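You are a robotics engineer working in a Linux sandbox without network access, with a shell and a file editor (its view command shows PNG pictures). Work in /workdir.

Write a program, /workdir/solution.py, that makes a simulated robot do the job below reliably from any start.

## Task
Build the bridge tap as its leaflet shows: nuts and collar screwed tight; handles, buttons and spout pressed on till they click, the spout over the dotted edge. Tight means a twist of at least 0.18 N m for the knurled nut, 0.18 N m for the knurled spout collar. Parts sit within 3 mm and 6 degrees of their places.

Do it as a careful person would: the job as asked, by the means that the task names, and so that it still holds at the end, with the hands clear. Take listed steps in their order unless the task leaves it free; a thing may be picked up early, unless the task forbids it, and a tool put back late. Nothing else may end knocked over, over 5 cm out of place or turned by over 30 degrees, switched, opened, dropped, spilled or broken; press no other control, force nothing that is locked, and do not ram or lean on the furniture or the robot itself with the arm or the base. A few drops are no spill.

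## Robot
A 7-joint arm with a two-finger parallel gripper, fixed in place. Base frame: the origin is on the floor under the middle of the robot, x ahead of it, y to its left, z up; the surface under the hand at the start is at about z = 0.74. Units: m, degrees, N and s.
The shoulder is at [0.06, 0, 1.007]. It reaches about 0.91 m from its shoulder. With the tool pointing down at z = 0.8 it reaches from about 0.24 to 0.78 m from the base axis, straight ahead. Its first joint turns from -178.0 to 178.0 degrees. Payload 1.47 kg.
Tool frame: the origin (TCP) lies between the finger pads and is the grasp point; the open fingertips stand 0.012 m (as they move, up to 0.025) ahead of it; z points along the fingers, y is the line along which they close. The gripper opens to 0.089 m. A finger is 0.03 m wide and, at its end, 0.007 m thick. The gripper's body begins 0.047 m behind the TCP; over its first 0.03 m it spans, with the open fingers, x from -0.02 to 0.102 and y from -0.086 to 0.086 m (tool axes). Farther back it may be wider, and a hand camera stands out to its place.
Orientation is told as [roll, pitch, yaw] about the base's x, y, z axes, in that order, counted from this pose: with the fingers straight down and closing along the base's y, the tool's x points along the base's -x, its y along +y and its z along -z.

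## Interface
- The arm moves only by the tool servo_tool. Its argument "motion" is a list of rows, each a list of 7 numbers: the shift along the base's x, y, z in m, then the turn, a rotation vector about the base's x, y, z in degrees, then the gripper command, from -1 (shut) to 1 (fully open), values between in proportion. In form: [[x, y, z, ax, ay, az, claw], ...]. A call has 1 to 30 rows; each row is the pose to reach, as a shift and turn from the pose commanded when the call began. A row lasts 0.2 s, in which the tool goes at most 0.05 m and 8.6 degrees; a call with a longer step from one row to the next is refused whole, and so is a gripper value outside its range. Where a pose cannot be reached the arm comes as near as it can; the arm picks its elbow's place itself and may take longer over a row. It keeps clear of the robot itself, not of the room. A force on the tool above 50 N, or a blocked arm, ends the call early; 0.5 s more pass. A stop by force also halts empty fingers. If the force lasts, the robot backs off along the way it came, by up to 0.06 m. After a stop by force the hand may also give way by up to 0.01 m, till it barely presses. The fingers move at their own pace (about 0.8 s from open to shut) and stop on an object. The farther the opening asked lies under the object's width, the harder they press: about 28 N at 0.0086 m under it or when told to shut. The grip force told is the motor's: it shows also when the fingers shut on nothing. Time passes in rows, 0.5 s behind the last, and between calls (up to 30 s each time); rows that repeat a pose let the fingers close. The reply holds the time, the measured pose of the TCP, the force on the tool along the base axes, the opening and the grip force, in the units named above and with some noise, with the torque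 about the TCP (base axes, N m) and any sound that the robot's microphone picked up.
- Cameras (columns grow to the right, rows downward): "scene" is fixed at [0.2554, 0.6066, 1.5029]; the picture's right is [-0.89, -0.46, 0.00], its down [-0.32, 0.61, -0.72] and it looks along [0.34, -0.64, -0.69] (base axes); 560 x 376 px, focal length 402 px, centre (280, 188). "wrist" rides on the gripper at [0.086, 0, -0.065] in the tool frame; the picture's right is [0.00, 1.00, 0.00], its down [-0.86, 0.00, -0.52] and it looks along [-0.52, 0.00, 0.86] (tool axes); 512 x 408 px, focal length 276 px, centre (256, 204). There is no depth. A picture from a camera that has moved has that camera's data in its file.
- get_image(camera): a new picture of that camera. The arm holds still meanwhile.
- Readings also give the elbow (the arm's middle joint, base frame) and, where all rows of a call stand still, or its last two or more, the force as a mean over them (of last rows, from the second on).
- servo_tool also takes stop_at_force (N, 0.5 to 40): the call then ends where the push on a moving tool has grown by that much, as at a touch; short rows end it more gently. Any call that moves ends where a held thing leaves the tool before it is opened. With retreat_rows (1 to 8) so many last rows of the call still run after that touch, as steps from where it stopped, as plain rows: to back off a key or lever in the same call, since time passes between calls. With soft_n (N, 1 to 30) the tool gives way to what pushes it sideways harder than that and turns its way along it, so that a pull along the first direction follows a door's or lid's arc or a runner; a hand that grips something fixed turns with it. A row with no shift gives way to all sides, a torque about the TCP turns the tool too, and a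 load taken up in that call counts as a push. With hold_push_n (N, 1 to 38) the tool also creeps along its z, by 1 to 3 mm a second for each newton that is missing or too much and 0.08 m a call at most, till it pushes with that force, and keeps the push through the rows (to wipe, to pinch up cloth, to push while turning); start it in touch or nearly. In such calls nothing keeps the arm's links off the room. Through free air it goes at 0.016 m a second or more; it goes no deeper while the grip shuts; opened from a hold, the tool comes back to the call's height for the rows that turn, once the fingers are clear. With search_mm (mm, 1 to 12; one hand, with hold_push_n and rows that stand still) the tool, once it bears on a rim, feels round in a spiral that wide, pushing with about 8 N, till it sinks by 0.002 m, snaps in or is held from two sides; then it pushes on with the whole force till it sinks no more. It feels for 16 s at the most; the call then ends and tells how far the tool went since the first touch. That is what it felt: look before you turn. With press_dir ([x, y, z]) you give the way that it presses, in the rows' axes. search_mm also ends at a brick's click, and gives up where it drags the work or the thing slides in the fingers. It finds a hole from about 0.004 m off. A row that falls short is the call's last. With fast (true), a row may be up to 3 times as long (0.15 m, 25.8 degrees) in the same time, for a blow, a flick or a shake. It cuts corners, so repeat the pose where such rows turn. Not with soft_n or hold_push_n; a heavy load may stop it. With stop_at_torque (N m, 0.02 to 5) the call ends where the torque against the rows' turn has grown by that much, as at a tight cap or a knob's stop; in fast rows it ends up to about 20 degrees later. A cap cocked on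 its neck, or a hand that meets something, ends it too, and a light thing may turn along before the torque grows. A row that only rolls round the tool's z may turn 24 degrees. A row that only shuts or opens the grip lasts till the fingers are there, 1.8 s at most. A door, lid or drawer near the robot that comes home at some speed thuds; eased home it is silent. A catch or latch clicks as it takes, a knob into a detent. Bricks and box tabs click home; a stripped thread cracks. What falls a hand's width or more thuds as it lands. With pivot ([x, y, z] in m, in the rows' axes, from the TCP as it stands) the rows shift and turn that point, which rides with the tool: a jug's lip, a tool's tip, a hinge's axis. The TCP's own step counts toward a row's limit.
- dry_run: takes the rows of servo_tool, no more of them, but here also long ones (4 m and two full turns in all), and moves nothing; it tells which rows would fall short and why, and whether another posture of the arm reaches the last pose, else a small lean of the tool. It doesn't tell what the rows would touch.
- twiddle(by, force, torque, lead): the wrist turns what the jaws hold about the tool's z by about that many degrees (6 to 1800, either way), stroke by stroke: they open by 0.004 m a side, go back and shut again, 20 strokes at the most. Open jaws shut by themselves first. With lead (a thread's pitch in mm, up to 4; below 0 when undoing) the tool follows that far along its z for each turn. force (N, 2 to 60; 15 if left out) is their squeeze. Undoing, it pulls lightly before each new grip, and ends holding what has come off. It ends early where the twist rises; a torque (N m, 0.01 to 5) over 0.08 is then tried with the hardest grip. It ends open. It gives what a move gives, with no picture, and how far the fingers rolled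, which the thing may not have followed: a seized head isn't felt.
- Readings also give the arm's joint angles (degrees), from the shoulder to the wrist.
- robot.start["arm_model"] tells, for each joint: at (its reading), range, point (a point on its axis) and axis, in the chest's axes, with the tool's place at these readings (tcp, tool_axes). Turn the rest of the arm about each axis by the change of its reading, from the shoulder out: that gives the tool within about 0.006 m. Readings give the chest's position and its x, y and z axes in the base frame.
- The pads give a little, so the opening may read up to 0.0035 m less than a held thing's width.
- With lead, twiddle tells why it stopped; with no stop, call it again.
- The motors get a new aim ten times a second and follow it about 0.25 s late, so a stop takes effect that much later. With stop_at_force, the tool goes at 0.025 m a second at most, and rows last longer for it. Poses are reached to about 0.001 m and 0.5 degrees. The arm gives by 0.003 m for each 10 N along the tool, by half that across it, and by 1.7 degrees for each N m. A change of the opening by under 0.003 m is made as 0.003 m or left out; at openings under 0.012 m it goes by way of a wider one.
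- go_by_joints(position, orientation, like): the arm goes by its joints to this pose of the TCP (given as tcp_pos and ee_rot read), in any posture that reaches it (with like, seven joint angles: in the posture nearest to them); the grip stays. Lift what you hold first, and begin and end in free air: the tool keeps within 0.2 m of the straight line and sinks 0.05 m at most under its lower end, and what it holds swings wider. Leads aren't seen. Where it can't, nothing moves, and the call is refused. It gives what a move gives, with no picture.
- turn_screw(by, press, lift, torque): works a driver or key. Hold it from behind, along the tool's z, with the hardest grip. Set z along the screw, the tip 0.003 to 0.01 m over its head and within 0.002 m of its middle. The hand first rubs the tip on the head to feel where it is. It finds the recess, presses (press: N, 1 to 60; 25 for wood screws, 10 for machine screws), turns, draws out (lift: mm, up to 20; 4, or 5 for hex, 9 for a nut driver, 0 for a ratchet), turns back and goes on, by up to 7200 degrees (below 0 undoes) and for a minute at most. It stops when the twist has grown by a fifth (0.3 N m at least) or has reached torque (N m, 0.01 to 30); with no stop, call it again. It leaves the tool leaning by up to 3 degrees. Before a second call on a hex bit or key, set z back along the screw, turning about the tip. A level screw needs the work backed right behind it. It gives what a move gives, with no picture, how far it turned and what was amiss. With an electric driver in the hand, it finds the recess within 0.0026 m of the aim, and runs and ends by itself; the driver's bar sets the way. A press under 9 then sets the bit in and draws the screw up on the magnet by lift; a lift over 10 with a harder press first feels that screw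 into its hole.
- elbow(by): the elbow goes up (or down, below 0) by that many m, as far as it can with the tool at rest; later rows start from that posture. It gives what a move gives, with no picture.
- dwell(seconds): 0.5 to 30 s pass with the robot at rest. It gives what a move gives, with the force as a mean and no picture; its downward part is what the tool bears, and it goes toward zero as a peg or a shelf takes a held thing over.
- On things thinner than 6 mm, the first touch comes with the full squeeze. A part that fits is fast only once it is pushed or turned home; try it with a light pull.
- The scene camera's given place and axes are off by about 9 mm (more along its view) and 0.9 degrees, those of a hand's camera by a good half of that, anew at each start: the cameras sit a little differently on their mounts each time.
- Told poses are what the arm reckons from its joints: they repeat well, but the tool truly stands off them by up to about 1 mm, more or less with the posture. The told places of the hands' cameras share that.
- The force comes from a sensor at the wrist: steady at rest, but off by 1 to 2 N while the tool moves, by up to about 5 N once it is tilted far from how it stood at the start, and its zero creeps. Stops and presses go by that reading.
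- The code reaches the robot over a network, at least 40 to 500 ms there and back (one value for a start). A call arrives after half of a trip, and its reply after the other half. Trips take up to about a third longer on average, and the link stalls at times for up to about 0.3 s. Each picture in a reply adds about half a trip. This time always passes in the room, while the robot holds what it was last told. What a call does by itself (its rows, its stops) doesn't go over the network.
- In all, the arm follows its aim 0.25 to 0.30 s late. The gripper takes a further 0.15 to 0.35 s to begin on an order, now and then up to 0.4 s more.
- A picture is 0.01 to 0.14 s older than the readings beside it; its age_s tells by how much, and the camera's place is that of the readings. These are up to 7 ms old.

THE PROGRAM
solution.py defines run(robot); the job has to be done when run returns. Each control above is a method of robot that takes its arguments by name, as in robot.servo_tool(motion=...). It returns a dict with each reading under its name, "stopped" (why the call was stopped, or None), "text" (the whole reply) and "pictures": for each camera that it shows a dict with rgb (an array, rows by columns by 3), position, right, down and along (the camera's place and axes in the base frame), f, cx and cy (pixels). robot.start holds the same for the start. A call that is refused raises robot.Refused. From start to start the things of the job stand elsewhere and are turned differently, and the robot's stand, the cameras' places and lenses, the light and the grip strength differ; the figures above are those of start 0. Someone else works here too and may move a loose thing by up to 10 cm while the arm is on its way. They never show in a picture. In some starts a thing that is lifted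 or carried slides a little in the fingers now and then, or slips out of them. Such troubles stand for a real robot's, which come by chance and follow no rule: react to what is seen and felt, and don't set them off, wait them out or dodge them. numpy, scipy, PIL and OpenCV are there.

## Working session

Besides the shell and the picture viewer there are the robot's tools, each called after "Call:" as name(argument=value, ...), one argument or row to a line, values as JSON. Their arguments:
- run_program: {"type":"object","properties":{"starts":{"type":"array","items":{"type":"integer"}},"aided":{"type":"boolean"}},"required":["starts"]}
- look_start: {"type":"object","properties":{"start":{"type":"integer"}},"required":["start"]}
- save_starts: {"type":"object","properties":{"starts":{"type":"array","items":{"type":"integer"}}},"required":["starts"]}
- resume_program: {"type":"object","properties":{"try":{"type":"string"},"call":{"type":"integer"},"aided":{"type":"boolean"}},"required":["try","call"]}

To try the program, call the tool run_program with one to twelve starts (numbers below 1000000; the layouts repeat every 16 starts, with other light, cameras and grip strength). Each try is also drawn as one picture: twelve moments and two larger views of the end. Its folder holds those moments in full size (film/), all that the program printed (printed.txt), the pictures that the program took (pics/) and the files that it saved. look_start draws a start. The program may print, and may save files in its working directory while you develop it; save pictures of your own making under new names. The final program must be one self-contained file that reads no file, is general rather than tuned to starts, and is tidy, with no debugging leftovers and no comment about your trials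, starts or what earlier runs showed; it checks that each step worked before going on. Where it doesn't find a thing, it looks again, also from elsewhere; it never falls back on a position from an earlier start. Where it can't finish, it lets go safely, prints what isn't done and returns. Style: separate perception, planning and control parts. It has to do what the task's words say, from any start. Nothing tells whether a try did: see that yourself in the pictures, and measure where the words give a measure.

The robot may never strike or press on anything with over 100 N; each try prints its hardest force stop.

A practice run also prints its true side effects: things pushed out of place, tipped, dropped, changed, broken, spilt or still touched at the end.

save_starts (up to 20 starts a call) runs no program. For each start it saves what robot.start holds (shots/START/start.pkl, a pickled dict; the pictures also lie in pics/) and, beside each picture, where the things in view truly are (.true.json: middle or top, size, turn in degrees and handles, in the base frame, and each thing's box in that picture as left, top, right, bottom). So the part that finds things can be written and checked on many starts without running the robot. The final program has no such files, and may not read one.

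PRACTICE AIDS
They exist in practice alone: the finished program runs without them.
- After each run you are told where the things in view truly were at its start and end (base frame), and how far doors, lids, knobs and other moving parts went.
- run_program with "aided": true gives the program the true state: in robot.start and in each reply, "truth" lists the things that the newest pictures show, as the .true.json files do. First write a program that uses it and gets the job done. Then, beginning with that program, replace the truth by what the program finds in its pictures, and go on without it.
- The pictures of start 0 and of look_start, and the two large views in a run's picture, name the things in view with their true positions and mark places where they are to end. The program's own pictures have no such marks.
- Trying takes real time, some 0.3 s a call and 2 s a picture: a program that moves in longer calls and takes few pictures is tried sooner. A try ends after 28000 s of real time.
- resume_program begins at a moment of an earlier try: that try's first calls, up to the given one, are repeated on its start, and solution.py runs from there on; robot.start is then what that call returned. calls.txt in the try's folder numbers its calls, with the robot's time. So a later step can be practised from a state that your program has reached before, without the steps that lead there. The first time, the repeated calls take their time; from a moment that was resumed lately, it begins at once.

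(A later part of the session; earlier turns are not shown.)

```bash
cd /workdir; cat src/30_view.py src/34_body.py src/36_search.py
```

```text
# ======================================================================================
# Perception
# ======================================================================================

def recent_property(method):
    """A property that is kept for the last few objects only, since it takes much memory."""
    return property(lru_cache(maxsize=10)(method))


class Camera:
    """The wrist camera's mounting error: its true pose is the told one times `correction`."""

    def __init__(self):
        self.correction = np.eye(4)


class View:
    """A wrist picture with the tool pose and opening at which it was taken."""

    def __init__(self, picture, camera, tool, opening):
        self.rgb = np.asarray(picture["rgb"], np.uint8)
        self.told = shift_by(picture["position"])
        self.told[:3, :3] = Rotation.from_matrix(
            np.transpose([picture["right"], picture["down"], picture["along"]])).as_matrix()
        self.focal = picture["f"]
        self.centre = np.array([picture["cx"], picture["cy"]]) - 0.5
        self.camera, self.tool, self.opening = camera, tool, opening
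        self.blanked = moved(finger_solids(opening), tool)

    def without(self, solids):
        """The same picture with the solids blanked out, as the fingers are."""
        view = copy(self)
        view.blanked = self.blanked + solids
        return view

    @property
    def pose(self):
        return self.told @ self.camera.correction

    def pixels(self, local):
        """Pixel positions of points given in the camera's frame."""
        return self.centre + self.focal * local[..., :2] / np.maximum(local[..., 2:], 0.01)

    def project(self, points):
        pose = self.pose
        return self.pixels((points - position(pose)) @ pose[:3, :3])

    def on_level(self, pixels, height):
        """Where the rays through the pixels meet a level plane."""
        pose = self.pose
        rays = np.concatenate([(pixels - self.centre) / self.focal, np.ones_like(pixels[..., :1])], -1) @ pose[:3, :3].T
        return position(pose) + rays * ((height - pose[2, 3]) / np.minimum(rays[..., 2:], -0.05))

    def shows(self, points, solids=()):
        """Which points are in the picture, and hidden neither by the fingers nor by the solids."""
        pixels = self.project(points)
        shown = ((pixels > 3) & (pixels < np.array(self.rgb.shape[1::-1]) - 4)).all(-1)
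        offsets = position(self.pose) - points
        rays = points[..., None, :] + offsets[..., None, :] * np.linspace(0.16, 0.97, 50)[:, None] ** 2
        fingers = moved(finger_solids(self.opening), self.tool)
        return shown & (distance_to(fingers + list(solids), rays, 0.005).min(-1) > 0.001)

    @recent_property
    def smooth(self):
        return blurred(self.rgb.astype(np.float32) / 255, 0.7)

    @recent_property
    def free(self):
        """1 where the picture is not blanked out, else 0."""
        return self.uncovered(self.blanked)

    def uncovered(self, solids):
        """1 where the picture shows none of the solids, else 0."""
        mask = np.ones(self.rgb.shape[:2], np.uint8)
        for solid in solids:
            corners = self.project(solid.corners())
            cv2.fillConvexPoly(mask, cv2.convexHull(corners.round().astype(np.int32)), 0)
        return cv2.erode(mask, np.ones((7, 7), np.uint8)).astype(np.float32)

    @recent_property
    def tones(self):
        """Redness and blueness, both counted from the colour of the wood, and brightness; all logarithmic."""
        logs = np.log(blurred(self.smooth, 0.7) + 0.03)
        hues = logs[..., ::2] - logs[..., 1:2]
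        wood = np.array([0.14, -0.19])
        for reach in (0.14, 0.07):
            near = hues[::4, ::4][norm(hues[::4, ::4] - wood) < reach]
            wood = np.median(near, 0) if len(near) > 500 else wood
        return hues[..., 0] - wood[0], hues[..., 1] - wood[1], logs.mean(2)

    @recent_property
    def finishes(self):
        """For each finish, how much each pixel speaks for it (up to 1) or against it (down to -1)."""
        redness, blueness, brightness = self.tones
        red, blue = ramp(redness + 0.4 * blueness, 0.12, 0.32), ramp(blueness - redness, 0.45, 0.7)
        brass = ramp(-blueness, 0.13, 0.3) * (1 - red)
        coloured = np.maximum.reduce([red, blue, brass])
        grey = ramp(blueness - redness, 0.07, 0.19) * (1 - coloured)
        white, black = ramp(brightness, -1.2, -0.7), ramp(-brightness, 1.15, 1.55) * (1 - coloured)
        votes = {HIDDEN: 0 * grey, RED: 2 * red - 1, BLUE: 2 * blue - 1, BRASS: 2 * brass - 1,
                 CHROME: 1.6 * grey - 0.6 - 0.4 * coloured, MIRRORED_WOOD: 0.1 - 0.5 * grey - 0.6 * coloured,
                 WHITE: grey * (0.7 + 1.3 * white) - 1,
                 BLACK: black * (1 + grey) - 1 + 0.4 * grey * (1 - black)}
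        return np.stack([votes[finish] * self.free for finish in sorted(votes)]).astype(np.float16)

    @recent_property
    def foreign(self):
        """From 0 where a pixel looks like the ground around it to 1 where it stands out."""
        window = int(0.045 * self.focal / (self.pose[2, 3] - NOMINAL_BOARD_HEIGHT)) * 2 + 1
        levels = np.clip(np.dstack(self.tones) * [200, 200, 70] + [128, 128, 230], 0, 255).astype(np.uint8)
        ground = cv2.medianBlur(levels, window).astype(np.float32)
        redness, blueness, brightness = np.moveaxis((levels - ground) / [200, 200, 70], -1, 0)
        hue = ramp(np.hypot(redness, blueness), 0.06, 0.16)
        return np.maximum(hue, ramp(-brightness, 0.45, 0.9)).astype(np.float32) * self.free

    @recent_property
    def edges(self):
        """Edges as vectors at twice their angle, about 1 long on a clear edge, for each of BLURS."""
        redness, blueness, _ = self.tones
        channels = np.dstack([np.log(self.smooth.mean(2) + 0.1), 0.9 * redness, 0.9 * blueness]).astype(np.float32)
        dx, dy = (cv2.Sobel(channels, -1, *order, scale=1 / 8) for order in ((1, 0), (0, 1)))
        energy = (dx * dx + dy * dy).sum(2)
        scale = self.free / (0.55 * energy + 0.9 * blurred(energy, 2) + 0.03 ** 2)
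        sharp = np.dstack([(dx * dx - dy * dy).sum(2) * scale, 2 * (dx * dy).sum(2) * scale])
        return [blurred(sharp, blur) * np.hypot(1, blur / 1.6) for blur in BLURS]


BLURS = np.array([0.4, 1.2, 2.2, 3.6])      # pixels


def blurred(image, sigma):
    return cv2.GaussianBlur(image, (0, 0), sigma)


def ramp(values, low, high):
    return np.clip((values - low) / (high - low), 0, 1)


def sample(image, pixels):
    """Values of the image at the pixel positions; zero outside it."""
    flat = np.ascontiguousarray(pixels, np.float32).reshape(-1, pixels.shape[-2], 2)
    values = cv2.remap(image, flat, None, cv2.INTER_LINEAR)
    return values.reshape(pixels.shape[:-1] + image.shape[2:])


@dataclass
class EdgeMatch:
    """Model edge points, and for each the nearby line in a picture on which it should lie."""
    view: View
    points: np.ndarray
    targets: np.ndarray
    normals: np.ndarray
    weights: np.ndarray
    anchor: np.ndarray = None      # the model's pose, if that is known and not to be fitted

    def misses(self, pose):
        pixels = self.view.project(apply(pose if self.anchor is None else self.anchor, self.points))
        return ((pixels - self.targets) * self.normals).sum(1)


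def match_edges(view, points, tangents, pose, reach, solids=None):
    """Searches across each edge of a model, up to `reach` pixels, for the strongest step in colour."""
    if solids is not None:
        shown = view.shows(apply(pose, points), solids)
        points, tangents = points[shown], tangents[shown]
    if not len(points):
        return EdgeMatch(view, points, *np.zeros((2, 0, 2)), np.zeros(0))
    pixels = view.project(apply(pose, points))
    along = unit(view.project(apply(pose, points + MM * tangents)) - pixels)
    normals = along[:, ::-1] * [1, -1]
    offsets = np.arange(-reach - 1, reach + 1.1, 0.5)
    lines = pixels[:, None] + normals[:, None] * offsets[:, None]
    profile = sum(sample(view.smooth, lines + side * along[:, None]) for side in (-1.2, 0, 1.2)) / 3
    steps = norm(profile[:, 2:] - profile[:, :-2]) / (profile[:, 1:-1].mean(2) + 0.25)
    before, middle, after = steps[:, :-2], steps[:, 1:-1], steps[:, 2:]
    merit = np.where((middle >= before) & (middle > after), np.sqrt(middle), 0) * np.exp(-(offsets[2:-2] / reach) ** 2)
    best = np.arange(len(points)), merit.argmax(1)
    bend = np.minimum(before[best] - 2 * middle[best] + after[best], -1e-6)
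    found = offsets[2:-2][best[1]] + np.clip(0.25 * (before[best] - after[best]) / bend, -0.25, 0.25)
    weights = (merit[best] > 0) * middle[best] ** 2 / (middle[best] ** 2 + 0.08 ** 2)
    return EdgeMatch(view, points, pixels + normals * found[:, None], normals, weights)


def fit_edges(match_all, pose_of, spreads, reaches):
    """Finds parameters, near zero by their spreads, at which a model's edges lie on those of the pictures.

    pose_of(parameters) gives the model's pose; match_all(pose, reach) gives its EdgeMatch in each picture.
    Returns the parameters and the share of the visible edges that was found in place.
    """
    spreads = np.asarray(spreads, float)
    scaled = np.zeros(len(spreads))
    for reach in reaches:
        matches = match_all(pose_of(scaled * spreads), reach)
        weights = np.concatenate([match.weights for match in matches])

        def misses(values):
            pose = pose_of(values * spreads)
            return np.concatenate([match.misses(pose) for match in matches])

        base = left = misses(scaled)
        slopes = np.stack([(misses(scaled + 0.01 * step) - base) / 0.01 for step in np.eye(len(scaled))], -1)
        for _ in range(6):
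            trust = weights / (1 + (left / (0.3 * reach + 0.1)) ** 2) ** 2
            change = -np.linalg.solve(slopes.T @ (slopes * trust[:, None]) + 2 * np.eye(len(scaled)),
                                      slopes.T @ (trust * base) + 2 * scaled)
            left = base + slopes @ change
        scaled = scaled + change
    return scaled * spreads, np.sum(weights * (np.abs(left) < 0.8)) / max(len(left), 1)


def colour_spots(view, colour):
    """Centres and areas, in pixels, of the red or the blue spots in a picture."""
    red, green, blue = np.moveaxis(view.smooth + 0.04, -1, 0)
    mask = (red > 1.55 * green) & (green < 1.25 * blue) if colour == RED else (blue > 1.4 * red) & (blue > 1.15 * green)
    _, _, stats, centres = cv2.connectedComponentsWithStats(mask.astype(np.uint8))
    areas = stats[1:, cv2.CC_STAT_AREA]
    return centres[1:][areas > 12], areas[areas > 12]


def body_matches(views, pose, reach, solids=()):
    solids = [solid.moved(pose) for solid in BODY_SOLIDS] + list(solids)
    return [match_edges(view, *BODY_EDGES, pose, reach, solids) for view in views]


def fit_body(views, pose, reaches, spreads, solids=()):
    """The body's pose, shifted and turned about z to suit the pictures, and the share of its edges found."""
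    def pose_of(values):
        return nudged(pose, [*values[:3], 0, 0, values[3]])

    values, share = fit_edges(lambda trial, reach: body_matches(views, trial, reach, solids), pose_of, spreads, reaches)
    return pose_of(values), share


def find_body(views, height):
    """Looks for a red and a blue dot the right distance apart with the body's edges around them."""
    spots = {colour: [] for colour in DOTS}
    for colour, view in product(DOTS, views):
        for spot in view.on_level(colour_spots(view, colour)[0], height + DOTS[colour][2]):
            if all(norm(spot - known) > 0.008 for known, _ in spots[colour]):
                spots[colour].append((spot, view))
    best, best_share = None, 0.3
    for (red, red_view), (blue, blue_view) in product(spots[RED], spots[BLUE]):
        span = red - blue
        if abs(norm(span) - norm(DOTS[RED] - DOTS[BLUE])) < 0.022:
            pose = (shift_by((red + blue) / 2) @ turn(Z, np.degrees(np.arctan2(-span[0], span[1])))
                    @ shift_by(-(DOTS[RED] + DOTS[BLUE]) / 2))
            share = np.mean([fit_body([view], pose, (6, 4, 2, 1.5), (0.008, 0.008, 0.008, 3))[1]
                             for view in {red_view, blue_view}])
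            if share > best_share:
                best, best_share = pose, share
    return best


def calibrate(camera, views, body):
    """Fits the camera's mounting together with the body's pose; returns that pose and the share of edges found.

    The dots give a first fit and the body's edges the fine one. Pictures from an upright tool can't
    tell the camera's place along the tool, so the fingertips are used for that.
    """
    spreads = np.array([0.005] * 3 + [0.6] * 3 + [0.01] * 3 + [2])
    along_tool = (inverse(views[0].told) @ views[0].tool)[:3, 2]

    def pose_of(values):
        camera.correction = nudged(np.eye(4), values[:6])
        return nudged(body, [*values[6:9], 0, 0, values[9]])

    spots = [(view, DOTS[colour], colour_spots(view, colour)[0]) for view in views for colour in DOTS]

    def dot_misses(scaled):
        pose = pose_of(scaled * spreads)
        misses = [found - view.project(apply(pose, dot)) for view, dot, found in spots if len(found)]
        return np.concatenate([miss[norm(miss).argmin()] for miss in misses] + [scaled])

    scaled = np.zeros(len(spreads))
    for softness in (10, 3):
        scaled = least_squares(dot_misses, scaled, loss="cauchy", f_scale=softness).x
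    start = scaled * spreads
    start += fit_edges(lambda pose, reach: body_matches(views, pose, reach),
                       lambda values: pose_of(start + values), spreads, (6, 4, 3))[0]

    def finger_matches(reach):
        return [replace(match_edges(view, *fingertip_edges(view.opening), view.tool, reach), anchor=view.tool)
                for view in views]

    def finger_fit(values):
        pose_of(values)
        return sum(np.sum(match.weights * np.exp(-match.misses(None) ** 2 / 2)) for match in finger_matches(2))

    start = max((start + np.r_[offset * along_tool, 0, 0, 0, 0, 0, -offset, 0]
                 for offset in np.arange(-0.02, 0.02, 0.0007)), key=finger_fit)
    values, share = fit_edges(lambda pose, reach: body_matches(views, pose, reach) + finger_matches(reach),
                              lambda values: pose_of(start + values), spreads, (3, 2, 1.5, 1.5))
    return pose_of(start + values), share


def evidence(shape, poses, view, blur):
    """How well the picture bears out the shape at each of the poses, in millimetres of matching edge."""
    local = (inverse(view.pose) @ poses).astype(np.float32)
    middles = apply(local, shape.middle[None])[:, 0]
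    toward_camera = -(middles[:, None] @ local[:, :3, :3])[:, 0]
    table, index = shape.outlines, (toward_camera @ shape.DIRECTIONS.T).argmax(1)
    points = apply(local, table.points[index])
    tangents = table.tangents[index] @ np.swapaxes(local[:, :3, :3], 1, 2)
    du, dv = (tangents[..., i] - tangents[..., 2] * points[..., i] / points[..., 2] for i in (0, 1))
    level = np.abs(BLURS - blur * view.focal / np.median(middles[:, 2])).argmin()
    found = sample(view.edges[level], view.pixels(points))
    edges = ((found[..., 0] * (dv * dv - du * du) - 2 * found[..., 1] * du * dv) / (du * du + dv * dv + 1e-6)).mean(1)
    height, width = view.free.shape
    u, v = np.moveaxis(view.pixels(apply(local, table.face_points[index])).round().astype(int), -1, 0)
    inside = (u >= 0) & (u < width) & (v >= 0) & (v < height)
    finishes = table.finishes[index]
    mirrors_ground = (table.reflections[index] @ poses[:, 2, :3, None])[..., 0] < 0
    finishes = np.where((finishes == CHROME) & mirrors_ground, MIRRORED_WOOD, finishes)
    faces = (view.finishes[finishes, v.clip(0, height - 1), u.clip(0, width - 1)] * inside).mean(1)
    return (edges - 0.15) * table.length[index] / MM + 0.1 * faces * table.area[index] / MM ** 2


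def gap_under(kind, poses, ground):
    """How far the kind floats over the ground at each pose; negative where it would sink in."""
    return distance_to(ground, apply(poses, kind.shape.hull), 0.03).min(1)


def resting(kind, poses, ground):
    """The poses set down on each level of the ground, as far as the kind can lie there."""
    lowest = apply(poses, kind.shape.hull)[..., 2].min(1)
    poses = np.concatenate([shift(z=solid.pose[2, 3] + solid.half[2] - lowest) @ poses for solid in ground
                            if solid.distance(position(poses) * [1, 1, 0] + solid.pose[2, 3] * Z).min() < 0.02])
    return poses[np.abs(gap_under(kind, poses, ground)) < 0.004]


def climb(merit, poses, pivot, stages, freedom=np.ones(6)):
    """Improves the best of the poses by random trials about a pivot in their own frame; returns the very best.

    merit(poses, blur) scores poses. Each stage gives the blur, how many poses go on, and the trials' spread.
    """
    random = np.random.default_rng(0)
    for blur, count, shift_spread, turn_spread in stages:
        poses = poses[np.argsort(-merit(poses, blur))[:count]]
        for _ in range(2):
            steps = random.normal(size=(len(poses), max(14, 96 // count), 6)) * freedom
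            steps *= [shift_spread] * 3 + [turn_spread] * 3
            steps[:, 0] = 0
            trials = nudged(poses[:, None] @ shift_by(pivot), steps) @ shift_by(-pivot)
            scores = merit(trials.reshape(-1, 4, 4), blur).reshape(len(poses), -1)
            poses = trials[np.arange(len(poses)), scores.argmax(1)]
    best = scores.max(1).argmax()
    return poses[best], scores[best].max()


STAGES = [(0.002, 14, 0.0015, 8), (0.0012, 6, 0.001, 5), (0.0006, 3, 0.0005, 3), (0.0003, 1, 0.0003, 2)]


def settle_in(kind, views, seeds, ground, stages):
    """The pose, climbed to from the seeds, in which the kind rests on the ground and best explains the pictures."""
    def merit(poses, blur):
        unrest = np.maximum(np.abs(gap_under(kind, poses, ground)) - 0.0015, 0) / MM
        return np.mean([evidence(kind.shape, poses, view, blur) for view in views], 0) - 4 * unrest

    batches = (resting(kind, batch @ shift_by(-kind.shape.middle), ground)
               for batch in np.array_split(seeds, len(seeds) // 8000 + 1))
    seeds = np.concatenate([batch[np.argsort(-merit(batch, stages[0][0]))[:100]] for batch in batches if len(batch)])
    return climb(merit, seeds, kind.shape.middle, stages)


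def recognise_spout(views, spot, ground, reach):
    """Like recognise, for the spout lying on either side."""
    offsets = np.arange(-reach, reach + MM, 0.014)
    x, y, yaw, side = grid(spot[0] + offsets, spot[1] + offsets, np.arange(0, 360, 10), (90, -90))
    stages = [(0.006, 40, 0.005, 5), (0.004, 14, 0.003, 4), (0.002, 6, 0.002, 2), (0.001, 2, 0.001, 1)]
    return settle_in(SPOUT, views, shift(x, y, spot[2]) @ turn(Z, yaw) @ turn(X, side), ground, stages)


def recognise(kind, views, spot, ground):
    """The pose near the spot in which the kind best explains the pictures, and the evidence for it.

    Close to the spot it is tried in all attitudes; farther off only standing, inverted and lying.
    """
    plain = np.concatenate([[Z, -Z], turn(Z, np.arange(0, 360, 24))[:, :3, 0]])
    spins = turn(Z, np.arange(0, kind.period, 22.5) if kind.period else [0])
    seeds = []
    for axes, reach in ((sphere_directions(70), 0.008), (plain[:2], 0.028), (plain[2:], 0.02)):
        axes = axes[axes[:, 2] > -0.01] if kind.two_faced else axes
        attitudes = (turn_onto(Z, axes)[:, None] @ spins).reshape(-1, 4, 4)
        x, y = grid(*[np.arange(-reach, reach + MM, 0.004)] * 2)
        places = shift(x + spot[0], y + spot[1], spot[2])[np.hypot(x, y) < reach + MM]
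        seeds.append((places[:, None] @ attitudes).reshape(-1, 4, 4))
    return settle_in(kind, views, np.concatenate(seeds), ground, STAGES)


def part_matches(kind, views, pose, reach, solids=()):
    matches = []
    for view in views:
        outline = kind.shape.outline(position(inverse(pose) @ view.pose))
        matches.append(match_edges(view, outline.points, outline.tangents, pose, reach, solids))
    return matches


def fit_part(kind, views, pose, spreads, reaches=(2, 1.5, 1.5), solids=()):
    """The pose refined on the pictures' edges, free by the spreads, and the share of the kind's edges found."""
    middle = shift_by(kind.shape.middle)

    def pose_of(values):
        return nudged(pose @ middle, values) @ inverse(middle)

    values, share = fit_edges(lambda trial, reach: part_matches(kind, views, trial, reach, solids),
                              pose_of, spreads, reaches)
    return pose_of(values), share


def share_in_place(kind, views, pose, solids=()):
    """The share of the kind's edges that the pictures show where that pose puts them."""
    return fit_part(kind, views, pose, [0.0003] * 3 + [0.5] * 3, (1.5, 1.5), solids)[1]


def uprightness(part, views, solids):
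    """By how much more of its edges are found with a two-faced part taken as it is than taken upside down."""
    spreads = [0.001, 0.001, 0.0003, 0.5, 0.5, 0.001]
    upright, flipped = (fit_part(part.kind, views, pose, spreads, solids=solids)[1]
                        for pose in (part.pose, part.pose @ part.kind.flip))
    return upright - flipped


def find_on_socket(kind, views, home, rise, solids):
    """Where a part sits between its home and `rise` above that; and its evidence times its share of edges found."""
    def merit(poses, blur):
        return np.mean([evidence(kind.shape, poses, view, blur) for view in views], 0)

    height, yaw = grid(np.arange(0, rise, 0.002), np.arange(0, kind.period or 1, 7.5))
    tilts = np.concatenate([[np.eye(4)], turn_by(14 * turn(Z, np.arange(0, 360, 60))[:, :3, 0])])
    seeds = ((home @ shift(z=height) @ turn(Z, yaw))[:, None] @ tilts).reshape(-1, 4, 4)
    near, far = (fit_part(kind, views, start, [0.001] * 3 + [2] * 3, solids=solids)
                 for start in (home, climb(merit, seeds, kind.shape.middle, STAGES[1:])[0]))
    pose, share = far if far[1] > near[1] + 0.1 else near
    return pose, merit(pose[None], 0.0005)[0] * share


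def find_spout_on_socket(views, home, rise, solids):
    """Like find_on_socket for the spout, which may have swivelled, and leans toward its outlet till it is home."""
    height, yaw, lean = grid(np.arange(0, rise, 0.004), np.arange(0, 360, 4), (0, 3, 6))
    seeds = home @ shift(z=height + 0.025) @ turn(Z, yaw) @ turn(Y, lean) @ shift(z=-0.025)
    scores = np.mean([evidence(SPOUT.shape, seeds, view, 0.003) for view in views], 0)
    fits = [fit_part(SPOUT, views, seed, [0.003] * 3 + [2] * 3, (6, 4, 2, 1.5, 1.5), solids)
            for seed in seeds[np.argsort(-scores)[:4]]]
    return max(fits, key=lambda fit: fit[1])


def slipped(pose, opening, slips):
    """The pose, in the tool frame, of a held part once it has slid down its axis and swung between the pads.

    The third measure of a slip, toward one of the pads, only takes up small errors of the camera and the grip.
    """
    slide, swing, aside = np.moveaxis(slips, -1, 0)
    pads = shift(z=tip_reach(opening) - 0.006)
    return shift(y=aside) @ pads @ turn(Y, swing) @ inverse(pads) @ pose @ shift(z=-slide)


def fit_slip(held, view, start):
    """The slip near the start that best lays a held part over the picture, and the share of edges found."""
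    kind = SPIGOT if held.kind is SPOUT else held.kind
    values, share = fit_edges(lambda pose, reach: part_matches(kind, [view], pose, reach),
                              lambda values: view.tool @ slipped(held.pose, view.opening, start + values),
                              (0.002, 3, 0.001), (3, 2, 1.5, 1.5))
    return start + values, share


def find_slip(held, view, before):
    """Like fit_slip, over all likely slips; a big change from the one before must explain the picture better."""
    kind, swings = (SPIGOT, np.arange(-24, 25, 0.75)) if held.kind is SPOUT else (held.kind, np.arange(-24, 25, 3))
    changes = np.stack(grid(np.arange(-3, 16) * MM, swings, (-MM, 0, MM)), -1)
    scores = evidence(kind.shape, view.tool @ slipped(held.pose, view.opening, before + changes), view, 0.0005)
    is_small = (np.abs(changes[:, 0]) < 0.0025) & (np.abs(changes[:, 1]) * held.kind.height < 0.3)
    near, far = (max((fit_slip(held, view, before + change) for change in starts), key=lambda fit: fit[1])
                 for starts in ([np.zeros(3), changes[is_small][scores[is_small].argmax()]],
                                changes[np.argsort(-scores)[:3]]))
    return far if far[1] > near[1] + 0.1 else near
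```

```bash
cd /workdir; cat src/38_scene.py src/50_kinematics.py src/55_paths.py
```

```text
def fit_plate(shape, views, pose, reaches, spreads, solids):
    """The pose of a flat rectangle refined on its rim, and the share of the rim that was found."""
    rim = shape.creases.any(1)

    def rim_matches(trial, reach):
        return [match_edges(view, shape.points[rim], shape.creases[rim], trial, reach, solids) for view in views]

    values, share = fit_edges(rim_matches, lambda values: nudged(pose, values), spreads, reaches)
    return nudged(pose, values), share


def find_leaflet(views, board, solids):
    """Looks behind the board for a leaning sheet that is paper inside and wood in front; gives its foot's pose."""
    x, y, yaw = grid(np.arange(0.13, 0.3, 0.01), np.arange(-0.24, 0.241, 0.012), np.arange(-12, 13, 3))
    feet = board @ shift(x, y, -BOARD_THICKNESS) @ turn(Z, yaw)
    inside = apply(LEAFLET_LEAN, np.stack(grid(np.linspace(-0.135, 0.135, 5), np.linspace(-0.197, 0.197, 7), 0), -1))
    outside = apply(LEAFLET_LEAN, np.stack(np.c_[grid(np.linspace(-0.135, 0.135, 7), (-0.223, 0.223), 0),
                                                grid(-0.163, np.linspace(-0.197, 0.197, 9), 0)], -1))
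    score = 0
    for view in views:
        paper = blurred(view.finishes[CHROME] - 0.2 * view.free, 2) * view.uncovered(solids)
        for sign, points in ((1, inside), (-1, outside)):
            score += sign * sample(paper, view.project(apply(feet, points))).sum(1)
    return feet[score.argmax()]


def level_map(views, images, cells, solids):
    """The images laid onto the cells and averaged, nearer views counting more; and how well each cell is seen."""
    total, seen = 0, 0
    for view, image in zip(views, images):
        layers = np.dstack([image, view.free * view.uncovered(solids)])
        values, weights = np.moveaxis(sample(layers, view.project(cells)), -1, 0)
        weights = weights * (0.3 / norm(cells - position(view.pose))) ** 2
        total, seen = total + weights * values, seen + weights
    return total / np.maximum(seen, 1e-6), seen


def find_cloths(views, board, solids):
    """Boxes around the big blue patches beside the board."""
    size = 0.01
    x, y = np.meshgrid(np.arange(-0.6, 0.6, size), np.arange(-0.8, 0.8, size), indexing="ij")
    local = np.stack([x, y, 0 * x], -1)
    blue, seen = level_map(views, [view.finishes[BLUE] for view in views], apply(board, local), solids)
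    labels, count = ndimage.label(ndimage.binary_opening((blue > 0.3) & (seen > 0), np.ones((4, 4))))
    patches = [local[labels == label] / MM for label in range(1, count + 1)]
    return [box(*np.transpose([patch.min(0) - 12, patch.max(0) + [12, 12, 90]])).moved(board) for patch in patches]


@dataclass(eq=False)
class Part:
    kind: Kind
    pose: np.ndarray
    evidence: float = np.inf                          # 0 for a doubtful find, infinite for a part put there
    views: list = field(default_factory=list)         # from close by

    @property
    def solids(self):
        return moved(self.kind.solids, self.pose)

    @property
    def middle(self):
        return apply(self.pose, self.kind.shape.middle[None])[0]

    @property
    def stands(self):
        return tilt_of(self.pose) < 1


class Scene:
    """What is known of the workplace."""

    LEAST_EVIDENCE = 30
    LEAST_SHARE = 0.27       # of a part's edges that must be found in place

    def __init__(self):
        self.body = None
        self.board = None
        self.surroundings = []
        self.loose = []
        self.mounted = []            # parts whose poses are given in the body's frame
        self.keep_out = []           # solids around where the spout may be, as long as that isn't known
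        self.unknown_below = NOMINAL_BOARD_HEIGHT + 0.27

    def ground(self):
        """The table, the board and the body's slab."""
        if self.board is None:
            return []
        return [box((-1500, 1500), (-1500, 1500), (-100, -BOARD_THICKNESS / MM)).moved(self.board),
                box((-125, 125), (-370, 370), (-40, 0)).moved(self.board), BODY_SOLIDS[0].moved(self.body)]

    def tap(self):
        """The body with what is mounted on it."""
        return moved(BODY_SOLIDS + [solid for part in self.mounted for solid in part.solids], self.body)

    def fixtures(self):
        spouts = [solid for part in self.loose if part.kind is SPOUT for solid in part.solids]
        return self.tap() + moved(STAND_SOLIDS, self.board) + self.surroundings + spouts

    def standing(self, without=None):
        """Everything that stands on the ground, but for one loose part."""
        if self.board is None:
            return []
        return (self.tap() + moved(STAND_SOLIDS, self.board) + self.surroundings
                + [solid for part in self.loose if part is not without for solid in part.solids])

    def solids(self, without=None):
        return self.ground()[:2] + self.standing(without) + self.keep_out

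    def forget(self, part):
        self.loose = [other for other in self.loose if other is not part]

    def map_fixtures(self, views):
        """Finds the board, the spout on its stand, the leaflet and any cloth."""
        solids = moved(BODY_SOLIDS + STAND_SOLIDS + moved(SPOUT.solids, SPOUT_ON_STAND), self.body)
        self.board, _ = fit_plate(BOARD_TOP, views, self.body, (10, 6, 3, 2), [0.01, 0.01, 1e-4, 0.01, 0.01, 2], solids)
        sheet, _ = fit_plate(LEAFLET_SHEET, views, find_leaflet(views, self.board, solids) @ LEAFLET_LEAN,
                             (10, 7, 5, 3, 2), [0.01, 0.01, 0.003, 0.5, 0.5, 2], solids)
        leaflet = moved(LEAFLET_SOLIDS, sheet @ inverse(LEAFLET_LEAN))
        self.surroundings = leaflet + find_cloths(views, self.board, solids + leaflet)
        self.loose = [Part(SPOUT, self.board @ SPOUT_ON_STAND)]

    def map_parts(self, views, hiding=(), least_seen=0.2):
        """Forgets the small parts whose places the pictures show bare, and takes in those that are new."""
        size = 0.003
        x, y = np.meshgrid(np.arange(-0.34, 0.34, size), np.arange(-0.56, 0.56, size), indexing="ij")
        cells = apply(self.board, np.stack([x, y, 0 * x + 0.005], -1))
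        fixtures = self.fixtures() + list(hiding)
        foreign, seen = level_map(views, [view.foreign for view in views], cells, fixtures)
        seen = seen > least_seen
        foreign = blurred(foreign * seen, 0.006 / size)
        for part in self.loose:
            near = norm((cells - part.middle)[..., :2]) < 0.014
            if part.kind is not SPOUT and near.any() and seen[near].all() and foreign[near].max() < 0.15:
                self.forget(part)
        peaks = (foreign == ndimage.maximum_filter(foreign, 7)) & (foreign > 0.36)
        for spot in cells[peaks][np.argsort(-foreign[peaks])]:
            showing = sorted((view for view in views if view.shows(spot[None], fixtures)[0]),
                             key=lambda view: norm(position(view.pose) - spot))
            for _ in range(2):
                part = showing and not self._explains(spot, showing) and self.identify(showing[:3], spot)
                if not part:
                    break
                self.loose.append(part)

    def _explains(self, spot, views):
        """Whether one of the cameras sees a known part in front of the spot."""
        distances = np.arange(-0.02, 0.06, 0.004)[:, None]
        rays = np.array([spot + distances * unit(position(view.pose) - spot) for view in views])
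        return distance_to([solid for part in self.loose for solid in part.solids], rays).min() < 0.005

    def identify(self, views, spot, kinds=SMALL_KINDS):
        """The part near the spot that best explains what the known parts leave unexplained; or None.

        From close by, enough of its edges must be found in place. From afar, a doubtful part is returned as well.
        """
        known = [solid for part in self.loose if part.kind is not SPOUT and norm(part.middle - spot) < 0.1
                 for solid in part.solids]
        views, standing = [view.without(known) for view in views], self.standing()
        is_far, found = norm(position(views[0].pose) - spot) > 0.3, {}
        for _ in range(2):
            parts = [Part(kind, *recognise(kind, views, spot, self.ground())) for kind in kinds]
            for part in sorted(parts, key=lambda part: -part.evidence)[:3]:
                sunk = -distance_to(standing, apply(part.pose, part.kind.skin)).min()
                if part.evidence > self.LEAST_EVIDENCE and sunk < 0.012 and distance_to(standing, part.middle) > 0.003:
                    found[part] = fit_part(part.kind, views, part.pose, [0.001] * 3 + [4] * 3, solids=standing)[1]
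            best = max(found, key=lambda part: part.evidence * found[part], default=None)
            if best is None or found[best] > self.LEAST_SHARE:
                return best
            spot = best.middle
        return replace(best, evidence=0.0) if is_far else None

    def refine(self, part, views):
        """Fits a loose part's pose closely; one that is nearly upright is taken to stand on the ground."""
        kind, solids = part.kind, self.standing(part)
        if kind is SPOUT:
            return self._refine_spout(part, views, solids)
        if not part.stands:
            part.pose, _ = fit_part(kind, views, part.pose, [0.001] * 3 + [4] * 3, solids=solids)
        levels = np.array([solid.pose[2, 3] + solid.half[2] for solid in self.ground()])
        level = levels[np.abs(levels - part.pose[2, 3]).argmin()]
        if tilt_of(part.pose) < 10 and abs(level - part.pose[2, 3]) < 0.004:
            upright = placed_at(turn(Z, yaw_of(part.pose)), part.middle * [1, 1, 0] + level * Z)
            spreads = [0.002, 0.002, 1e-4, 0.001, 0.001, 4 if kind.period else 0.001]
            part.pose, _ = fit_part(kind, views, upright, spreads, (3, 2, 1.5), solids)

    def _refine_spout(self, spout, views, solids):
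        """A spout that seems to lie flat is taken to do so, unless that suits the pictures clearly less well."""
        level, free, reaches = [0.003, 0.003, 1e-4, 0.001, 0.001, 2], [0.003] * 3 + [2] * 3, (8, 5, 3, 2, 1.5)
        spout.pose, share = fit_part(SPOUT, views, spout.pose, level if spout.stands else free, reaches, solids)
        if abs(spout.pose[2, 1]) > 0.98:
            flat = (shift_by(spout.middle) @ turn(Z, yaw_of(spout.pose)) @ turn(X, 90.7 * np.sign(spout.pose[2, 1]))
                    @ shift_by(-SPOUT.shape.middle))
            for pose in resting(SPOUT, flat[None], self.ground()):
                pose, flat_share = fit_part(SPOUT, views, pose, level, reaches, solids)
                if flat_share > share - 0.08:
                    spout.pose, share = pose, flat_share + 0.08

# ======================================================================================
# Planning
# ======================================================================================

class Kinematics:
    """The arm's geometry as the robot tells it. Postures are solved with the elbow up."""

    ELBOW_UP = np.array([0.0, 35, 0, 80, 0, 65, 0])
    LEAST_BEND = 32      # of the elbow joint, which keeps the arm from stretching fully
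    STIFFNESS = np.array([1500, 1500, 1000, 1000, 1000, 800, 800])      # of the joints, N m per radian

    def __init__(self, start):
        model = start["arm_model"]
        chest = shift_by(start["chest position"])
        tool = shift_by(model["tcp"])
        tool[:3, :3] = Rotation.from_matrix(np.transpose(model["tool_axes"])).as_matrix()
        self.tool = chest @ tool
        self.rest = np.array(model["at"], float)
        self.limits = np.array(model["range"], float) + [4, -4]
        self.axes = unit(model["axis"])
        self.points = apply(chest, np.array(model["point"], float))
        self.shoulder = self.points[1]

    def forward(self, joints):
        """Tool poses, and a point on each joint's axis and its direction, for rows of joint angles."""
        chain = np.tile(np.eye(4), (len(joints), 1, 1))
        points, axes = [], []
        for point, axis, angles in zip(self.points, self.axes, (joints - self.rest).T):
            points.append(chain[:, :3, :3] @ point + position(chain))
            axes.append(chain[:, :3, :3] @ axis)
            link = turn(axis, angles)
            link[:, :3, 3] = point - link[:, :3, :3] @ point
            chain = chain @ link
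        return chain @ self.tool, np.stack(points, 1), np.stack(axes, 1)

    def jacobian(self, joints):
        """Tool poses, and the tool's shift and turn for each radian of each joint."""
        poses, points, axes = self.forward(joints)
        columns = np.concatenate([np.cross(axes, position(poses)[:, None] - points), axes], -1)
        return poses, np.swapaxes(columns, 1, 2)

    def give(self, joints, force):
        """The step by which the tool's aim must lead its pose for it to exert that force."""
        (pose,), (jacobian,) = self.jacobian(joints[None])
        step = jacobian @ (jacobian[:3].T @ force / self.STIFFNESS)
        shifted = step[:3] + 0.00015 * (force + axis_of(pose) * (axis_of(pose) @ force))
        return np.r_[shifted, np.degrees(step[3:])] / 0.84

    def guess(self, poses):
        """Rough joint angles: the arm swung toward each pose, and the hand rolled to suit it."""
        joints = np.tile(self.ELBOW_UP, (len(poses), 1))
        left = inverse(self.forward(joints[:1])[0])
        offsets = position(poses) - self.shoulder
        joints[:, 0] = np.degrees(np.arctan2(offsets[:, 1], offsets[:, 0]))
        left = left @ turn(Z, -joints[:, 0]) @ poses
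        joints[:, 6] = np.degrees(np.arctan2(left[:, 1, 0] - left[:, 0, 1], left[:, 0, 0] + left[:, 1, 1]))
        return joints

    def solve(self, poses):
        """Joint angles for the poses, and which of the poses can be reached."""
        joints = self.guess(poses)
        weights = np.array([1, 1, 1, 0.3, 0.3, 0.3])
        for _ in range(16):
            reached, jacobian = self.jacobian(joints)
            errors = step_between(reached, poses) * weights
            errors[:, 3:] = np.radians(errors[:, 3:])
            jacobian = jacobian * weights[:, None]
            jacobian[:, :, 2] = 0
            transposed = np.swapaxes(jacobian, 1, 2)
            change = np.degrees(transposed @ np.linalg.solve(jacobian @ transposed + 2e-4 * np.eye(6),
                                                             errors[..., None]))[..., 0]
            joints += change * np.minimum(1, 25 / (np.abs(change).max(1, keepdims=True) + 1e-9))
            joints[:, 3] = np.maximum(joints[:, 3], self.LEAST_BEND)
        joints[:, 6] = wrapped(joints[:, 6])
        within = ((joints > self.limits[:, 0]) & (joints < self.limits[:, 1])).all(1)
        return joints, within & (norm(errors) < 0.0005)

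    def link_spheres(self, joints):
        """Centres and radii of spheres that cover the upper arm, the elbow, the forearm with its crook, and the wrist."""
        _, points, axes = self.forward(joints)
        shoulder, upper, elbow, wrist, flange = (points[:, i] for i in (1, 2, 3, 5, 6))
        spheres = [(shoulder + (upper - shoulder) * share, 0.058) for share in (0.35, 0.5, 0.65, 0.8, 1.0)]
        spheres += [(elbow + axes[:, 3] * aside, 0.05) for aside in (-0.06, -0.025, 0.01)]
        spheres += [(wrist - axes[:, 4] * back, 0.05) for back in np.arange(0, 0.33, 0.04)]
        spheres += [(wrist - axes[:, 4] * back - axes[:, 5] * aside, 0.046)
                    for back, aside in ((0, 0.062), (0.045, 0.062), (0.09, 0.058), (0.135, 0.04))]
        spheres += [(flange - axes[:, 6] * back, 0.05) for back in (0, 0.05, 0.1)]
        centres, radii = zip(*spheres)
        return np.stack(centres, 1), np.array(radii)

    def may_reach(self, poses):
        """A quick test that weeds out most poses that are too far away."""
        flange = position(poses) - 0.247 * axis_of(poses) - self.shoulder
        along = (flange * axis_of(poses)).sum(-1)
        across = np.sqrt(np.maximum(norm(flange) ** 2 - along ** 2, 0))
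        return np.hypot(across - 0.076, along) < 0.65


class Pathfinder:
    """Finds postures, viewpoints and paths that keep the arm and the hand clear of the scene."""

    MARGIN = 0.018

    def __init__(self, kinematics, scene):
        self.kinematics = kinematics
        self.scene = scene

    def clearance(self, joints, poses, points, solids):
        """How far the arm's links and the given tool points stay from the solids, for each pose."""
        centres, radii = self.kinematics.link_spheres(joints)
        links = (distance_to(solids, centres, 0.1) - radii).min(1)
        tool = apply(poses, points)
        above_unknown = tool[..., 2].min(1) - self.scene.unknown_below
        return np.minimum.reduce([links, distance_to(solids, tool, 0.03).min(1), above_unknown])

    def usable(self, poses, points, solids, margin):
        """Which poses can be reached with that much room around the given tool points."""
        good = self.kinematics.may_reach(poses)
        if good.any():
            joints, reached = self.kinematics.solve(poses[good])
            if reached.any():
                reached[reached] = self.clearance(joints[reached], poses[good][reached], points, solids) > margin
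            good[good] = reached
        return good

    def viewpoint(self, target, distance, points, joints, earlier=(), slant=30, subject=None):
        """A tool pose that shows the target from about that distance and slant, unlike earlier sight lines."""
        yaw, pitch, bearing, stretch = grid(np.arange(0, 360, 15), (-30, -15, 0, 15, 30, 45, 60),
                                            (6, 18, 32), (1, 1.2, 1.5, 1.9, 2.4))
        poses = turn(Z, yaw) @ turn(Y, pitch) @ DOWN
        sights = axis_of(poses @ turn(Y, -bearing))
        cameras = target - sights * (distance * stretch)[:, None]
        poses = placed_at(poses, cameras - poses[:, :3, :3] @ CAMERA_PLACE)
        cost = (np.abs(angle_between(sights, -Z) - slant) / 15 + np.abs(pitch) / 40 + np.abs(bearing - 28) / 60
                + 3 * (stretch - 1) + np.abs(self.kinematics.guess(poses)[:, 6] - joints[6]) / 200)
        for sight in earlier:
            cost += 4 * np.maximum(0, 1 - angle_between(sights, sight) / 42)
        rays = target - sights[:, None] * np.arange(0.03, distance, 0.006)[:, None]
        cost += 400 * np.maximum(0, 0.014 - distance_to(self.scene.ground()[:2] + self.scene.standing(subject), rays).min(1))
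        solids = self.scene.solids()
        for batch in by_cost(cost, self.kinematics.may_reach(poses)):
            good = self.usable(poses[batch], points, solids, self.MARGIN)
            if good.any():
                return poses[batch[good][0]]
        return None

    def route(self, joints, goal, points, solids):
        """Joint angles to pass through on the way to the goal pose, with as wide a margin as can be had; or None."""
        routes = (self._route(joints, goal, points, solids, self.MARGIN * share) for share in (1, 0.55, 0.25))
        return next((route for route in routes if route is not None), None)

    def _route(self, joints, goal, points, solids, margin):
        start = self.kinematics.forward(joints[None])[0][0]
        poses = np.concatenate([[start, goal], self._refuges(start), self._refuges(goal)])
        nodes, good = self.kinematics.solve(poses)
        if not good[1]:
            return None
        nodes[0] = joints
        room = self.clearance(nodes, poses, points, solids)
        good = good & (room > margin / 2)
        good[:2] = True
        nodes, poses, room = nodes[good], poses[good], np.minimum(room[good], margin)
        lengths = (norm(position(poses)[:, None] - position(poses)) + 0.06
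                   + norm((nodes[:, None] - nodes)[..., 3:]) / 1500)
        checked = set()
        while True:
            total, before = dijkstra(lengths, indices=0, return_predecessors=True)
            if np.isinf(total[1]):
                return None
            chain = [1]
            while chain[0] != 0:
                chain.insert(0, before[chain[0]])
            edges = [edge for edge in zip(chain, chain[1:]) if edge not in checked]
            if not edges:
                return nodes[chain]
            for a, b in edges:
                checked.add((a, b))
                if not self._is_free(nodes[a], nodes[b], room[a], room[b], margin, points, solids):
                    lengths[a, b] = lengths[b, a] = np.inf
                    break

    def _refuges(self, pose):
        """Poses behind, above and robot-ward of a pose, through which a path may lead."""
        inward = unit((self.kinematics.shoulder - position(pose)) * [1, 1, 0])
        upright = placed_at(turn_onto(axis_of(pose), -Z) @ pose, position(pose))
        rise, pull = grid((0.03, 0.06, 0.1, 0.15, 0.21, 0.28, 0.34), (0, 0.4, 0.9))
        lifts = shift_by(rise[:, None] * (Z + pull[:, None] * inward))
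        backs = pose @ shift(z=-np.array([0.02, 0.05, 0.1, 0.16]))
        return np.concatenate([backs, lifts @ pose] + [lifts[9:] @ upright] * bool(tilt_of(pose) < 170))

    def _is_free(self, a, b, room_a, room_b, margin, points, solids):
        """Whether a straight move of the joints keeps the margin, which may taper toward tight ends."""
        levers = np.array([0.8, 0.8, 0.5, 0.55, 0.3, 0.3, 0.11])
        count = int(norm(np.radians(b - a) * levers) / 0.012) + 3
        joints = np.linspace(a, b, count)
        poses = self.kinematics.forward(joints)[0]
        gone = np.r_[0, np.cumsum(norm(np.diff(position(poses), axis=0)))]
        needed = np.minimum(room_a + 0.15 * gone, room_b + 0.15 * (gone[-1] - gone))
        needed = np.minimum(needed, margin) - 0.0015
        for first in range(0, count, 12):
            part = slice(first, first + 12)
            if (self.clearance(joints[part], poses[part], points, solids) < needed[part]).any():
                return False
        return True


def by_cost(cost, allowed=True, size=32):
    """Batches of indices, the cheapest first."""
    order = np.argsort(cost)
    order = order[np.broadcast_to(allowed, cost.shape)[order]]
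    return [order[first:first + size] for first in range(0, len(order), size)]
```

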